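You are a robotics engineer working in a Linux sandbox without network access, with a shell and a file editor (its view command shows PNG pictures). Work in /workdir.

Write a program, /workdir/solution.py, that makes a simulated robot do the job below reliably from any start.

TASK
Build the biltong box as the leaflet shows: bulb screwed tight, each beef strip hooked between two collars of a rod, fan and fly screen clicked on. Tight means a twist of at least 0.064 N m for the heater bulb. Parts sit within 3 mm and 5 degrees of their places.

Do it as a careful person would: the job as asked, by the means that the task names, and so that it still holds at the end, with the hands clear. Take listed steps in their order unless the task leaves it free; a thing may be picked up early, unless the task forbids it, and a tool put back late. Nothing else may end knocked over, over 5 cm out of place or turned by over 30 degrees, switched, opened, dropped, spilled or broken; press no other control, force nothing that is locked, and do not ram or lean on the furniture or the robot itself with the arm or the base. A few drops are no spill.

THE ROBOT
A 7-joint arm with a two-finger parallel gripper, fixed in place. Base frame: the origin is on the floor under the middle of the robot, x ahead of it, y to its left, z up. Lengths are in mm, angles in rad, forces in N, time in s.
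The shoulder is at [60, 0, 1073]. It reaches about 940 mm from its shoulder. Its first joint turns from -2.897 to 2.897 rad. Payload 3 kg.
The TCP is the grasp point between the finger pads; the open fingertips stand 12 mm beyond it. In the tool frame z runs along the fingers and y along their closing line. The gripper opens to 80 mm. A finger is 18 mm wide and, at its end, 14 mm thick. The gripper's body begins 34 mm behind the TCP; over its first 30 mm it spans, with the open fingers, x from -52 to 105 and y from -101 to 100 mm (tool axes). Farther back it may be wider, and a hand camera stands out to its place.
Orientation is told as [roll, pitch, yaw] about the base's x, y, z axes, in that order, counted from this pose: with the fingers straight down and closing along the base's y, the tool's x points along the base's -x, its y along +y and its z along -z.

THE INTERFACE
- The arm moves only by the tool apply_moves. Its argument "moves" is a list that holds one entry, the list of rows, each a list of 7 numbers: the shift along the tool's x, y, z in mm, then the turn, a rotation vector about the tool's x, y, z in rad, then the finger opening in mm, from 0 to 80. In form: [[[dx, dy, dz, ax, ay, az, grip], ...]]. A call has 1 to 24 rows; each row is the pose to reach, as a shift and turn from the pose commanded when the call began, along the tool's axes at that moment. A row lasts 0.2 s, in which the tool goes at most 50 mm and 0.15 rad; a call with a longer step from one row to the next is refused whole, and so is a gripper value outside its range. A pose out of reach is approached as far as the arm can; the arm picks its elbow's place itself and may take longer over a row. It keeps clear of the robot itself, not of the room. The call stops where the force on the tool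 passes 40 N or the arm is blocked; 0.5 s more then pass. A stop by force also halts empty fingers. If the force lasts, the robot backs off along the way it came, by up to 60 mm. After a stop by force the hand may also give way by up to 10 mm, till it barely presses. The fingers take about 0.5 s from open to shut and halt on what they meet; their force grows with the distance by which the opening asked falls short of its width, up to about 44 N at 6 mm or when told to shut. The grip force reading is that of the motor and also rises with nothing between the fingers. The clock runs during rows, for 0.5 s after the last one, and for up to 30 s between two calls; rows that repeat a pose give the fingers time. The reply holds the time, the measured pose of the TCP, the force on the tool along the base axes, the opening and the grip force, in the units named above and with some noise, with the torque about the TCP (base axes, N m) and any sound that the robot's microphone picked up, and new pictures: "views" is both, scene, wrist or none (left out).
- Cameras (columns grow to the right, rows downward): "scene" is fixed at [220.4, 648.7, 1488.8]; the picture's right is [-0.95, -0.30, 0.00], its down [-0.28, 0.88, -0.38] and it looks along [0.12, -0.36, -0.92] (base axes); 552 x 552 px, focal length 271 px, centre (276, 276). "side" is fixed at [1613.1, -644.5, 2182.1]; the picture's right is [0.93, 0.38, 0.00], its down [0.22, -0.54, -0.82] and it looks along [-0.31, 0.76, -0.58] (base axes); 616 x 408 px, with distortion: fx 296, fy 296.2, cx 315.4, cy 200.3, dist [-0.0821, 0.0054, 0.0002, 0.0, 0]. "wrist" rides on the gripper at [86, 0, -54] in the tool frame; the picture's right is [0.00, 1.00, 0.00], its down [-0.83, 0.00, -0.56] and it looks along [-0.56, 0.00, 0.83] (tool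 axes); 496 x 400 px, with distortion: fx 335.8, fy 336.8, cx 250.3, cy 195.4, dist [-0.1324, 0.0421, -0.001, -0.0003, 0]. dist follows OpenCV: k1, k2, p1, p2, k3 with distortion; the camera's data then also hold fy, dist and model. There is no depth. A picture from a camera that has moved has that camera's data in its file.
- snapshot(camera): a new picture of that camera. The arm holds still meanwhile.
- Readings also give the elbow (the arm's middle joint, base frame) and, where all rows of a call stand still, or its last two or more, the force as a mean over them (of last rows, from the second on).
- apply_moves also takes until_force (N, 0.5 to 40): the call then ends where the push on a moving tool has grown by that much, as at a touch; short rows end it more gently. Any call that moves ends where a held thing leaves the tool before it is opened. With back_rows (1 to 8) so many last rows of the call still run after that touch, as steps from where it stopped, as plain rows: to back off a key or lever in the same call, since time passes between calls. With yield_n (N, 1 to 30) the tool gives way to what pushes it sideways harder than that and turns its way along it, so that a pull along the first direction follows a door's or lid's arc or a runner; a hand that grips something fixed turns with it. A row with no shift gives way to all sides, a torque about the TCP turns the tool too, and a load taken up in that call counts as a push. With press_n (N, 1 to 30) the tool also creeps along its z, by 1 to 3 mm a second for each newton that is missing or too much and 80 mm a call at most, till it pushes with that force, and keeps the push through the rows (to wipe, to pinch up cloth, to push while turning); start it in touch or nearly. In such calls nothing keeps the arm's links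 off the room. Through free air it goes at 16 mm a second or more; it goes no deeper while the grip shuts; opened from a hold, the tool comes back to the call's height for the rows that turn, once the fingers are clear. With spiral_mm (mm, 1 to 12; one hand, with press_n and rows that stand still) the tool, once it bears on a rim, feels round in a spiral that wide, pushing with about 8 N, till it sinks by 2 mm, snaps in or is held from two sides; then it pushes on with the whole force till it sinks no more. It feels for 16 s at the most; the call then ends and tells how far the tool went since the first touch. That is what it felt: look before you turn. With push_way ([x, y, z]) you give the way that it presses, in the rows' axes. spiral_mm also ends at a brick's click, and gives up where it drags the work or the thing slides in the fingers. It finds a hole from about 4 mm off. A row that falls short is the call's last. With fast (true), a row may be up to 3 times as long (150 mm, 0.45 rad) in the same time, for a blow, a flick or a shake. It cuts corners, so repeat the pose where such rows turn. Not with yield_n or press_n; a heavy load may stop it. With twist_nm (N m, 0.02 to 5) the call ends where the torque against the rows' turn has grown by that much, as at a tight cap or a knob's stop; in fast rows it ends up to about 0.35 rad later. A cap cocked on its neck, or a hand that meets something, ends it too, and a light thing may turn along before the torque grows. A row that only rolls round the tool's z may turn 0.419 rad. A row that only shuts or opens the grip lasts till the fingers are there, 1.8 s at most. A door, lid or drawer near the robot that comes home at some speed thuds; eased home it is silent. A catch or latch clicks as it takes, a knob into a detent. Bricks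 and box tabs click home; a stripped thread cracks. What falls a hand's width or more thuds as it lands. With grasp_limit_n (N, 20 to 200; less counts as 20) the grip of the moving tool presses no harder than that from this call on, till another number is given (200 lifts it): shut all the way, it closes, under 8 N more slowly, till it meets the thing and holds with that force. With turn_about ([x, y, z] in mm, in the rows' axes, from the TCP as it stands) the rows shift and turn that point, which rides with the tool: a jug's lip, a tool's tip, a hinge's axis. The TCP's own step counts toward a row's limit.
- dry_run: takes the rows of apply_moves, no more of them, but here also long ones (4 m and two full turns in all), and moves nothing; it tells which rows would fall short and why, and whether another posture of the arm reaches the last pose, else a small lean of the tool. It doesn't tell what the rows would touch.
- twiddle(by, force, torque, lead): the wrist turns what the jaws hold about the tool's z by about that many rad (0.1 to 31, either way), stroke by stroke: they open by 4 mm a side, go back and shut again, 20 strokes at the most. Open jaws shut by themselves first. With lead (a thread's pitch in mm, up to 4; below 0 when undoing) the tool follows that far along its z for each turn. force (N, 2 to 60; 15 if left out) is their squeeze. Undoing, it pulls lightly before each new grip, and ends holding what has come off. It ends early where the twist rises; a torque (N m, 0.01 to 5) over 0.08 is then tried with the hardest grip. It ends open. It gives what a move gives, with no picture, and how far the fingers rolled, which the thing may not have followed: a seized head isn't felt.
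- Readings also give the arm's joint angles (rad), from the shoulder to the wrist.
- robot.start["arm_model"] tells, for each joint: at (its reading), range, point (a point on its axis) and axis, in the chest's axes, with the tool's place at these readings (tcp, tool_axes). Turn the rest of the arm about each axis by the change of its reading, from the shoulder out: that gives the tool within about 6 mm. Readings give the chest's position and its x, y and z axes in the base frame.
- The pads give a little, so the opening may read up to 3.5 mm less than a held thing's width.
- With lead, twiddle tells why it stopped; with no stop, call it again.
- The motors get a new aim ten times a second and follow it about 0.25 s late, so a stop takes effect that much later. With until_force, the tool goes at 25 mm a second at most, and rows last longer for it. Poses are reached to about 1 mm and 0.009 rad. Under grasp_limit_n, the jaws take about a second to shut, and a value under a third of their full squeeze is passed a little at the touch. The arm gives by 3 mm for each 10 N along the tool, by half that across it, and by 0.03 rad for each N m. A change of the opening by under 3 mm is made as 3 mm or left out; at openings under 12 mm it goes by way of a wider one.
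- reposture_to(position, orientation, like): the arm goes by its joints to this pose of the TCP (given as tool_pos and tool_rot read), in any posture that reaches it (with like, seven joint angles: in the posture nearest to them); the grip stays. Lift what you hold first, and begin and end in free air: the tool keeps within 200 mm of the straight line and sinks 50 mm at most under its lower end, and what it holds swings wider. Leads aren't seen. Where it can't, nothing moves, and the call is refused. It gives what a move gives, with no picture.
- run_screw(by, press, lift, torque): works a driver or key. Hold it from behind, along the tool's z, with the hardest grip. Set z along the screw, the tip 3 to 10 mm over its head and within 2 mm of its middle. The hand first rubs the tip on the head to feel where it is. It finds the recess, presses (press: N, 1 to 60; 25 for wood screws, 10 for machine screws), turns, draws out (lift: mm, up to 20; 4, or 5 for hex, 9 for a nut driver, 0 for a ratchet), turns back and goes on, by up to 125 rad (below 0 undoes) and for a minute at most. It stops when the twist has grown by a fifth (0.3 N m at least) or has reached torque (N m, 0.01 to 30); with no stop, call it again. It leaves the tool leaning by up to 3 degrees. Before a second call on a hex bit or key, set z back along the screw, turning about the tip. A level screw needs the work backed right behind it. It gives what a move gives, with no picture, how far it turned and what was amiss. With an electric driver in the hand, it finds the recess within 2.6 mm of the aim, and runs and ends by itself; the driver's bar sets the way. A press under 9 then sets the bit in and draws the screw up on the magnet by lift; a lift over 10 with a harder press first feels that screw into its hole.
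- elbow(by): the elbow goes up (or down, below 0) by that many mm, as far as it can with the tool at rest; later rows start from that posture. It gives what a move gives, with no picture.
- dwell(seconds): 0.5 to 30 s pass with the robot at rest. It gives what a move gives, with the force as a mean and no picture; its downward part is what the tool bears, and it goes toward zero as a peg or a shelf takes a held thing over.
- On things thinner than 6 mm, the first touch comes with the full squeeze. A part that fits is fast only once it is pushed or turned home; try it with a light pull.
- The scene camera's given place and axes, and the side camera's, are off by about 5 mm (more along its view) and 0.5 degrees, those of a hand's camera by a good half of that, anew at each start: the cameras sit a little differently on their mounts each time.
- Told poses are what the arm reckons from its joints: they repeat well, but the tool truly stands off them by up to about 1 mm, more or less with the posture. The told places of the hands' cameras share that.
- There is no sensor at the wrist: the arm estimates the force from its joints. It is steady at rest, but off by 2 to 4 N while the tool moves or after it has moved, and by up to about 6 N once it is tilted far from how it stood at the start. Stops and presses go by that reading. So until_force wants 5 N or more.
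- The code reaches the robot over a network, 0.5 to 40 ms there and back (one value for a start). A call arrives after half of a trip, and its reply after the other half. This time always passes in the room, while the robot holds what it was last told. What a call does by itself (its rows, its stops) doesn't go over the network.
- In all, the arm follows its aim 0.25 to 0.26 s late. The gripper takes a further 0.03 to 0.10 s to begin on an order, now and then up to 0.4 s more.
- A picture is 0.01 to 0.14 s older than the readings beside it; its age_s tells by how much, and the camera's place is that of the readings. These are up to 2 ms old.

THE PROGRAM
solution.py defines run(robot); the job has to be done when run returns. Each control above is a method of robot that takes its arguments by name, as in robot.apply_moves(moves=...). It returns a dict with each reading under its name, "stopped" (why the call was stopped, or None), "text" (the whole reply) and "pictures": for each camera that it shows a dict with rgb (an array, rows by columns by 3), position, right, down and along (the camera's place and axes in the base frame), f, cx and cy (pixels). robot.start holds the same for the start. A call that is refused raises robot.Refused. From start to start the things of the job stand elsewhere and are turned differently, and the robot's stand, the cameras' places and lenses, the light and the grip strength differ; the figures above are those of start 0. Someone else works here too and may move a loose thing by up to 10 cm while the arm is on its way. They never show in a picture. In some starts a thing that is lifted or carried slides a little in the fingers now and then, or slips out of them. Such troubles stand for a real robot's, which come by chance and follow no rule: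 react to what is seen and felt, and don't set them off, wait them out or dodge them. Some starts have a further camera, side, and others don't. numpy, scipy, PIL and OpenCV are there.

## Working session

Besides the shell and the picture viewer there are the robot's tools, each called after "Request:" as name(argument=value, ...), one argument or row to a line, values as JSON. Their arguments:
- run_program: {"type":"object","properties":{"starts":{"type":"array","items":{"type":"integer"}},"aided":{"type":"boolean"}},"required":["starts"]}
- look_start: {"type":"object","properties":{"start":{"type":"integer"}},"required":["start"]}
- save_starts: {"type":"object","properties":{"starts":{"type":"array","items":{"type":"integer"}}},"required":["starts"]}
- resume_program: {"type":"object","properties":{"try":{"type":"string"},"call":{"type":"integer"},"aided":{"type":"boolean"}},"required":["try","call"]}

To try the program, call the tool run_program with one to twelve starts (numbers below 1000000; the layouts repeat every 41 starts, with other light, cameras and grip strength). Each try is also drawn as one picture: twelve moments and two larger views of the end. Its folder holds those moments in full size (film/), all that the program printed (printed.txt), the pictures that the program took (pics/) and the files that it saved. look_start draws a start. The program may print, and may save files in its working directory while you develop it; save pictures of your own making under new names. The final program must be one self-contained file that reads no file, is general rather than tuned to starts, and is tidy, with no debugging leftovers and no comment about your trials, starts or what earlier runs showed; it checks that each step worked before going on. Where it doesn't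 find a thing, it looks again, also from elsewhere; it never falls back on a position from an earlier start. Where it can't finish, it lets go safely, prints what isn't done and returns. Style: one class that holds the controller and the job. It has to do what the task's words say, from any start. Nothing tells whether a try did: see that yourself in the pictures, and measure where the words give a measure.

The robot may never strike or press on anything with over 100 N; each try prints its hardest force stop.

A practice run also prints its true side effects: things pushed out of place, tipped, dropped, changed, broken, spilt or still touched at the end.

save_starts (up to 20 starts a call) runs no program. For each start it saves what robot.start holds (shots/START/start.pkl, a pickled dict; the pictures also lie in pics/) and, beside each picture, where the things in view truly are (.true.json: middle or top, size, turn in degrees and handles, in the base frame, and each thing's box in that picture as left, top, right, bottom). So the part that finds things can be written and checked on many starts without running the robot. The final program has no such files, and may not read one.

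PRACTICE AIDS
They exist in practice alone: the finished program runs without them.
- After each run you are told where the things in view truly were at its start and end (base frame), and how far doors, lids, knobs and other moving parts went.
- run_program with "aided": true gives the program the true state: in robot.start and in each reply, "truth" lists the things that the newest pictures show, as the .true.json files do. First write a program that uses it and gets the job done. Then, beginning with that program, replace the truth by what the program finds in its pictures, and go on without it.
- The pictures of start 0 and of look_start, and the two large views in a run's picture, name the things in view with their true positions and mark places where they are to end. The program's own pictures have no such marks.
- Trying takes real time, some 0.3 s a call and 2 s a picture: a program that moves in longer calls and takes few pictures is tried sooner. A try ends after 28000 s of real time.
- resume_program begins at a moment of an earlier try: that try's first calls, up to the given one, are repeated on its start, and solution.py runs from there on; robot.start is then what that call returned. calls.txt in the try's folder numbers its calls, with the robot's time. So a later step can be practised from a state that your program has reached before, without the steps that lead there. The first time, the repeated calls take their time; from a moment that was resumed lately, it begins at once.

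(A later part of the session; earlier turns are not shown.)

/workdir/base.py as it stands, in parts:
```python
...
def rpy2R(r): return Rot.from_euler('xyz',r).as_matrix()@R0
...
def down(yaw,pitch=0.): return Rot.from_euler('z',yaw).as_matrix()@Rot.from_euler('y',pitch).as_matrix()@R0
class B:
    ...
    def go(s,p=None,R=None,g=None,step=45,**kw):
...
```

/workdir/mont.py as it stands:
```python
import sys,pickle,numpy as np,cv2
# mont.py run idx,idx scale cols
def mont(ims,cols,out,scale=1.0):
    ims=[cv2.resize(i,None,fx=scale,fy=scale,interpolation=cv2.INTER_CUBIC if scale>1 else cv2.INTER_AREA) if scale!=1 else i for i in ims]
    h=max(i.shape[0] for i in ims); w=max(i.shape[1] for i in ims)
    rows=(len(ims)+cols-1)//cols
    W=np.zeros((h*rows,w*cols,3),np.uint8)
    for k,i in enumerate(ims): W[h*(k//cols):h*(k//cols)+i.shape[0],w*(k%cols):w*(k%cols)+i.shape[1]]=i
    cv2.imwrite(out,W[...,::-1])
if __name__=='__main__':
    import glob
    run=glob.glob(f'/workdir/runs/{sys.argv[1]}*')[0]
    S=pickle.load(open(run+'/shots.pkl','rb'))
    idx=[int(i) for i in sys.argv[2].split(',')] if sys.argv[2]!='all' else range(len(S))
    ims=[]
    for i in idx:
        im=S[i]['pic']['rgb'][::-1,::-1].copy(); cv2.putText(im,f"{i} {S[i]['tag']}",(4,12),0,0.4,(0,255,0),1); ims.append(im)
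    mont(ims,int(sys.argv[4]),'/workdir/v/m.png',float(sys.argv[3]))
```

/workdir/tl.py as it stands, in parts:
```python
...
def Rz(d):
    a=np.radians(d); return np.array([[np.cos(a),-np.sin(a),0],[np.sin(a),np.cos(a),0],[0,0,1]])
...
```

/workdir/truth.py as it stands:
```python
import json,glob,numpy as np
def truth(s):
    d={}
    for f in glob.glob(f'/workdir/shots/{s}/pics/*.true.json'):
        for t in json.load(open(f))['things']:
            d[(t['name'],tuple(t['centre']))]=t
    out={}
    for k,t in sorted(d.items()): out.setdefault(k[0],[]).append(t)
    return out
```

View /workdir/v/m.png

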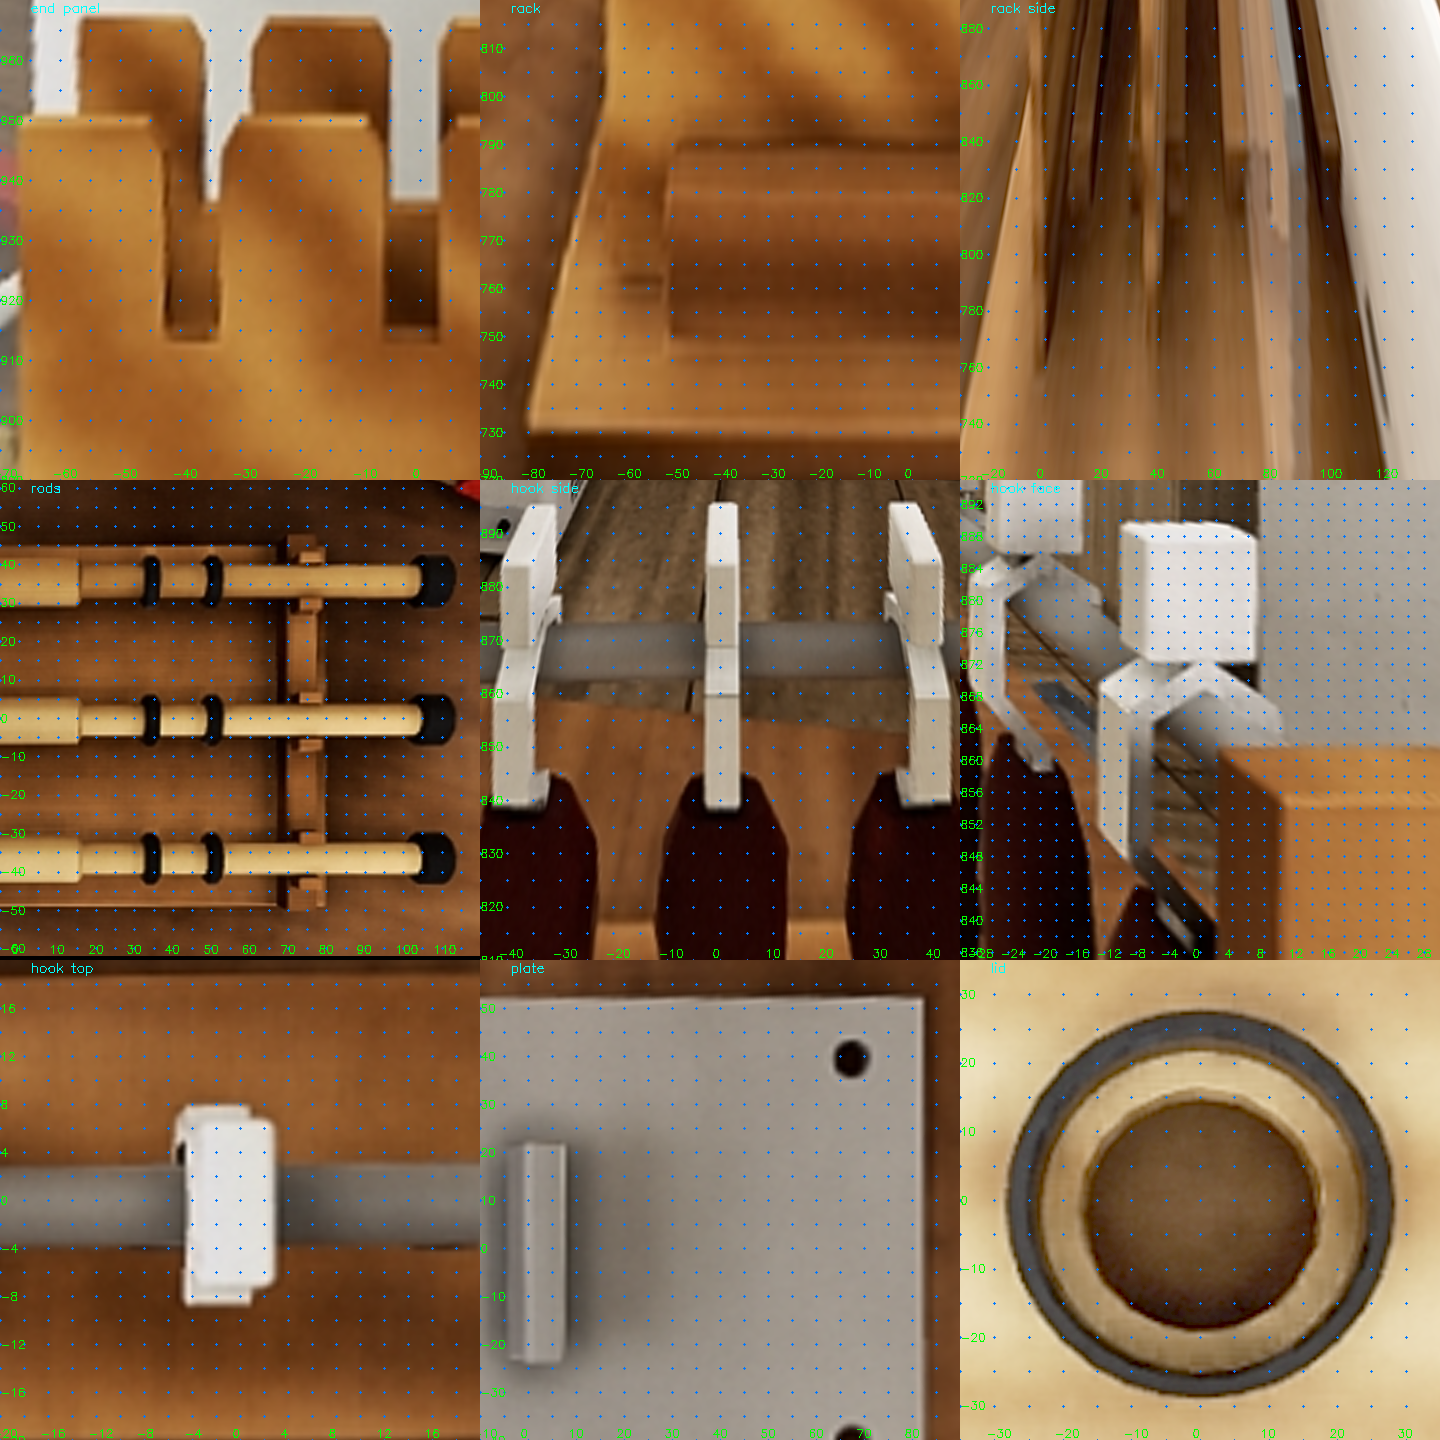

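```bash
cd /workdir; cat base.py > solution.py; cat >> solution.py <<'E'
import builtins
LOG=open('log.txt','w')
def print(*a): builtins.print(*a,file=LOG,flush=True)
def run(robot):
    np.set_printoptions(precision=2,suppress=True)
    b=B(robot); D=np.radians
    def err(tag):
        o=b.last; print(tag,np.array(o['tool_pos'])-b.p,1000*Rot.from_matrix(rpy2R(o['tool_rot'])@b.R.T).as_rotvec(),o['contact_force'],o['ft_torque'],o['opening'])
    b.go([400,300,1100],down(D(39)),0); err('arrive')
    for i in range(4): b.last=robot.dwell(seconds=0.5); err('dwell')
    for i in range(2):
        pic=robot.snapshot(camera='wrist')['pictures']['wrist']; print(pic['position'],pic['along'].tolist(),pic['age_s'])
    for d in ([.5,0,0],[.5,0,0],[.5,0,0],[-.5,0,0],[-.5,0,0],[0,1,0],[0,-1,0],[0,0,-1],[0,0,1],[0,0,-30],[0,0,30]):
        b.go(b.p+d); err(str(d))
    for w in ([.003,0,0],[.003,0,0],[-.003,0,0],[0,0,.003],[0,0,.003],[0,0,-.003],[0,.003,0]):
        b.go(R=Rot.from_rotvec(w).as_matrix()@b.R); err(str(w))
    def push(start,dirn,yaw,tag,dist=20):
        b.go([*b.p[:2],1060]); b.go([*start[:2],1060],down(D(yaw))); b.go(start,step=25,until_force=10); err(tag)
        o=b.go(np.array(start)+np.array(dirn)*dist,step=2,until_force=15); print(o['text'][:420]); err(tag)
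        b.go(start)
    u=lambda a:np.array([np.cos(D(a)),np.sin(D(a)),0])
    push(np.array([490,347,767])-u(39)*100,u(39),39,'frame',24)
    push(np.array([341,521,758])-u(75)*45-u(-15)*20,u(75),165,'rack',30) if 0 else None
    # pull the panel rack by its first panel
    p=np.array([340,519,940.])+u(-15)*18
    b.go([*b.p[:2],1060]); b.go([*p[:2],1060],down(D(-15)),30); b.go(p,step=25,until_force=10); b.go(g=0); err('grip'); print(b.last['finger_force'])
    for i in range(4): b.go(b.p-u(75)*4,step=2); err('pull'); 
    b.go(g=30); b.go([*b.p[:2],1060],g=30); b.go(g=0)
    push(np.array([656,48,850])-u(50)*48,u(50),50,'striprack',30)
    b.go([*b.p[:2],1060])
E
```

```text
(no output)
```

Request:
run_program(
  starts=[9],
  aided=true,
)

```text
start 9: the program ran to its end; ended at 68 s after 47 calls; force stops 0; side effects: none; picture: runs/007_start9/film.png
truly, at the start (base frame, mm): biltong box frame middle [490.0, 347.0, 852.0], turned -51.0 degrees; drip plate middle [626.0, 209.0, 749.0], turned 47.0 degrees; notched end panel middle [340.0, 519.0, 852.0], turned -15.0 degrees; notched end panel middle [350.0, 558.0, 852.0], turned -15.0 degrees; clear front panel middle [361.0, 596.0, 852.0], turned -15.0 degrees; white back panel middle [372.0, 635.0, 852.0], turned -15.0 degrees; hanging rod middle [313.0, 217.0, 758.0], turned -28.0 degrees; hanging rod middle [330.0, 248.0, 758.0], turned -28.0 degrees; hanging rod middle [347.0, 280.0, 758.0], turned -28.0 degrees; hooked beef strip middle [656.0, 48.0, 828.0], turned 50.0 degrees; hooked beef strip middle [679.0, 76.0, 828.0], turned 50.0 degrees; hooked beef strip middle [703.0, 104.0, 828.0], turned 50.0 degrees; hooked beef strip middle [727.0, 133.0, 828.0], turned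 50.0 degrees; hooked beef strip middle [750.0, 161.0, 828.0], turned 50.0 degrees; hooked beef strip middle [774.0, 190.0, 828.0], turned 50.0 degrees; biltong box lid middle [161.0, 476.0, 754.0], turned -44.0 degrees
truly, at the end (base frame, mm): biltong box frame middle [491.0, 346.0, 852.0], turned -50.0 degrees; drip plate middle [626.0, 209.0, 749.0], turned 47.0 degrees; notched end panel middle [337.0, 507.0, 852.0], turned -15.0 degrees; notched end panel middle [347.0, 546.0, 852.0], turned -15.0 degrees; clear front panel middle [357.0, 584.0, 852.0], turned -15.0 degrees; white back panel middle [368.0, 622.0, 852.0], turned -15.0 degrees; hanging rod middle [313.0, 217.0, 758.0], turned -28.0 degrees; hanging rod middle [330.0, 248.0, 758.0], turned -28.0 degrees; hanging rod middle [347.0, 280.0, 758.0], turned -28.0 degrees; hooked beef strip middle [671.0, 66.0, 828.0], turned 50.0 degrees; hooked beef strip middle [695.0, 94.0, 828.0], turned 50.0 degrees; hooked beef strip middle [719.0, 122.0, 828.0], turned 50.0 degrees; hooked beef strip middle [742.0, 150.0, 828.0], turned 50.0 degrees; hooked beef strip middle [766.0, 178.0, 828.0], turned 50.0 degrees; hooked beef strip middle [790.0, 206.0, 828.0], turned 50.0 degrees; biltong box lid middle [161.0, 476.0, 754.0], turned -44.0 degrees
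```

```bash
cd /workdir; cat runs/007*/log.txt
```

```text
arrive [0.1 0.2 0.2] [ 6.26 -1.36  3.33] [-0.3, -0.2, 0.3] [-0.1, -0.17, 0.07] 0.0
dwell [0.1 0.3 0.2] [ 5.48 -2.   -1.67] [-0.3, -0.5, 0.5] [-0.09, -0.16, 0.09] 0.0
dwell [0.  0.3 0.2] [ 5.48 -2.   -1.67] [-0.3, -0.4, 0.6] [-0.07, -0.17, 0.12] 0.0
dwell [0.1 0.3 0.2] [ 5.48 -2.   -1.67] [-0.2, -0.5, 0.5] [-0.06, -0.16, 0.1] 0.0
dwell [0.1 0.3 0.2] [ 5.48 -2.   -1.67] [-0.2, -0.4, 0.5] [-0.08, -0.16, 0.1] 0.0
[ 332.6  245.2 1153.8] [0.439, 0.3586, -0.8239] 0.037
[ 332.6  245.2 1153.8] [0.439, 0.3586, -0.8239] 0.037
[0.5, 0, 0] [-0.5  0.3  0.2] [ 5.48 -2.   -1.67] [-0.3, -0.5, 0.5] [-0.07, -0.15, 0.09] 0.0
[0.5, 0, 0] [0.  0.2 0.3] [ 5.48 -2.   -1.67] [-0.3, -1.0, 0.7] [-0.06, -0.16, 0.08] 0.0
[0.5, 0, 0] [-0.5  0.2  0.3] [ 5.48 -2.   -1.67] [-0.4, -0.9, 0.8] [-0.07, -0.16, 0.07] 0.0
[-0.5, 0, 0] [0.  0.3 0.3] [ 5.48 -2.   -1.67] [-0.4, -1.0, 0.7] [-0.07, -0.15, 0.08] 0.0
[-0.5, 0, 0] [0.5 0.3 0.3] [ 5.48 -2.   -1.67] [-0.4, -1.0, 0.7] [-0.05, -0.12, 0.07] 0.0
[0, 1, 0] [-0.6  0.3  0.1] [ 5.48 -2.   -1.67] [-0.1, -1.5, 0.3] [0.16, -0.27, 0.0] 0.0
[0, -1, 0] [ 0.  -0.3  0.1] [ 5.48 -2.   -1.67] [-0.8, -0.2, -0.2] [-0.08, -0.17, -0.07] 0.0
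[0, 0, -1] [ 0.  -0.4  0. ] [ 5.48 -2.   -1.67] [-1.0, 0.0, -0.5] [-0.04, -0.11, -0.18] 0.0
[0, 0, 1] [-0.1 -0.5  0.2] [ 5.48 -2.   -1.67] [-1.2, -0.3, -1.0] [-0.07, -0.2, -0.1] 0.0
[0, 0, -30] [-0.1 -0.5 -0.1] [ 4.85 -1.22 -1.67] [-0.1, 0.1, 1.0] [0.02, -0.2, -0.15] 0.0
[0, 0, 30] [-0.3 -0.3  0.1] [2.18 0.48 0.32] [-0.6, 0.2, 0.0] [0.03, -0.02, -0.15] 0.0
[0.003, 0, 0] [0.  0.  0.2] [-1.44  1.26 -1.68] [0.0, 0.0, 0.1] [0.02, 0.03, -0.13] 0.0
[0.003, 0, 0] [0.  0.  0.1] [-4.44  1.26 -1.67] [0.0, 0.0, 0.1] [0.01, 0.02, -0.14] 0.0
[-0.003, 0, 0] [0.  0.  0.1] [-1.44  1.26 -1.68] [0.0, 0.0, 0.2] [0.01, 0.02, -0.11] 0.0
[0, 0, 0.003] [0.  0.  0.1] [-1.45  1.26 -4.68] [0.0, 0.0, 0.2] [0.02, 0.03, -0.12] 0.0
[0, 0, 0.003] [0.  0.  0.1] [-1.45  1.25  2.32] [-0.2, 0.1, 0.6] [0.0, -0.01, -0.18] 0.0
[0, 0, -0.003] [0.  0.  0.1] [-1.45  1.25  3.32] [-0.3, 0.1, 0.7] [-0.01, 0.0, -0.16] 0.0
[0, 0.003, 0] [0.  0.  0.1] [-1.45 -1.75  3.33] [-0.2, 0.1, 0.7] [-0.02, -0.02, -0.14] 0.0
STOP stopped in row 7: the force on the tool changed by as much as was asked; the commanded pose now lies on the row's line, as far along as the tool got
frame [0. 0. 0.] [0. 0. 0.] [-0.6, -0.6, 0.0] [-0.15, -0.16, 0.07] 0.0
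STOP stopped in row 11: the force on the tool changed by as much as was asked; the commanded pose now lies on the row's line, as far along as the tool got
time_s: 30.1
tool_pos: [413.9, 285.9, 882.2]
tool_rot: [-0.012, -0.023, 0.67]
contact_force: [-5.2, -1.5, 3.8]
ft_torque: [-0.07, -0.72, -0.3]
opening: 0.0
finger_force: 23.2
joint angles: [0.791, 0.068, -0.108, 2.567, -0.01, 0.483, 0.021]
elbow: [138.9, 67.1, 1383.0]
joints allow a turn about the tool's z of: [2.094, -3.665]
chest position: [-0.2, 0.0, 1073.0]
chest axes: [[1.0, 0.0, 0.0001], [0.0, 1.0, 0.0], [-0.00
frame [0. 0. 0.] [0. 0. 0.] [-5.2, -1.5, 3.8] [-0.07, -0.72, -0.3] 0.0
SHORT time_s: 33.2
tool_pos: [416.8, 284.6, 1059.4]
tool_rot: [0.004, 0.0, 0.679]
contact_force: [-0.9, -0.8, 1.2]
ft_torque: [0.14, -0.14, 0.2]
opening: 0.0
finger_force: 23.2
joint angles: [0.74, -0.26, -0.065, 2.388, -0.016, 1.012, 0.007]
elbow: [62.1, -5.1, 1399.9]
joints allow a turn about the tool's
grip [-0.19 -0.24 -0.8 ] [ 1.49  1.67 -2.2 ] [0.0, -0.4, 0.8] [0.01, -0.16, -0.19] 4.0
31.1
pull [ 0.05 -0.08 -0.7 ] [ 9.21 -0.41 -3.21] [0.8, 1.9, 0.2] [0.39, -0.1, -0.22] 4.0
pull [ 0.18  0.59 -0.6 ] [ 9.21 -0.4  -1.21] [0.7, 1.6, 0.1] [0.37, -0.3, -0.05] 4.0
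pull [ 0.32  0.65 -0.7 ] [ 8.7  -2.32  1.8 ] [-0.2, 2.5, 0.0] [0.28, -0.12, -0.13] 4.0
pull [ 0.25  0.01 -0.6 ] [ 8.95 -1.36 -0.21] [-0.6, 1.7, -1.0] [0.31, -0.04, -0.07] 4.0
striprack [ 1.25 -0.43  1.4 ] [-1.03 -4.35  3.33] [0.5, -0.1, 0.9] [-0.11, 0.03, -0.06] 0.0
time_s: 66.0
tool_pos: [646.3, 34.2, 851.4]
tool_rot: [-0.004, -0.002, 0.876]
contact_force: [-0.5, -0.4, 1.1]
ft_torque: [-0.19, -0.2, 0.1]
opening: 0.0
finger_force: 24.4
joint angles: [0.393, 0.466, -0.333, 2.079, 0.251, 0.63, -0.988]
elbow: [266.0, 55.8, 1320.0]
joints allow a turn about the tool's z of: [3.491, -3.491]
chest position: [-0.1, 0.0, 1073.0]
chest axes: [[1.0, 0.0, 0.0], [0.0, 1.0, 0.0], [0.0, 0.0, 
striprack [ 1.87 -0.01  1.4 ] [-1.03 -4.35  3.33] [-0.5, -0.4, 1.1] [-0.19, -0.2, 0.1] 0.0
```

```bash
cd /workdir
python3 - <<'E'
from truth import *
from tl import *
ims=[]
for s in range(20):
    T=truth(s); F=T['biltong box frame'][0]; S=T['hooked beef strip']
    im=np.full((330,400,3),255,np.uint8); az=np.degrees(np.arctan2(F['centre'][1],F['centre'][0]-60)); R=Rz(az)
    def px(X): q=(np.array(X)-[60,0,0])@R; return np.stack([200-q[...,1]*.4,420-q[...,0]*.4],-1).astype(np.int32)
    for r in (746,803): cv2.circle(im,(200,420),int(r*.4),(200,200,255),1)
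    def box(c,sz,yaw,col): cv2.polylines(im,[px(np.array(c)+(np.array([[1,1,0],[1,-1,0],[-1,-1,0],[-1,1,0]])*np.array(sz)/2)@Rz(yaw).T)],True,col,1,cv2.LINE_AA)
    for k,v in T.items():
        for t in v: box(t['centre'],t['size'],t['yaw'],(255,0,0) if 'frame' in k else (0,0,0))
    cv2.circle(im,tuple(px(np.array(F['centre'])+Rz(F['yaw'])@[70,-82,0])),3,(255,0,0),-1)
    ps=T['notched end panel']+T['clear front panel']+T['white back panel']
    box(np.mean([t['centre'] for t in ps],0),[140,170,0],ps[0]['yaw'],(0,150,0))
    box(np.mean([t['centre'] for t in S],0),[250,70,0],S[0]['yaw'],(0,150,0))
    cv2.putText(im,str(s),(5,20),0,.6,(0,0,0),1); ims.append(im)
mont(ims,5,'v/m.png')
E
```

```text
(no output)
```

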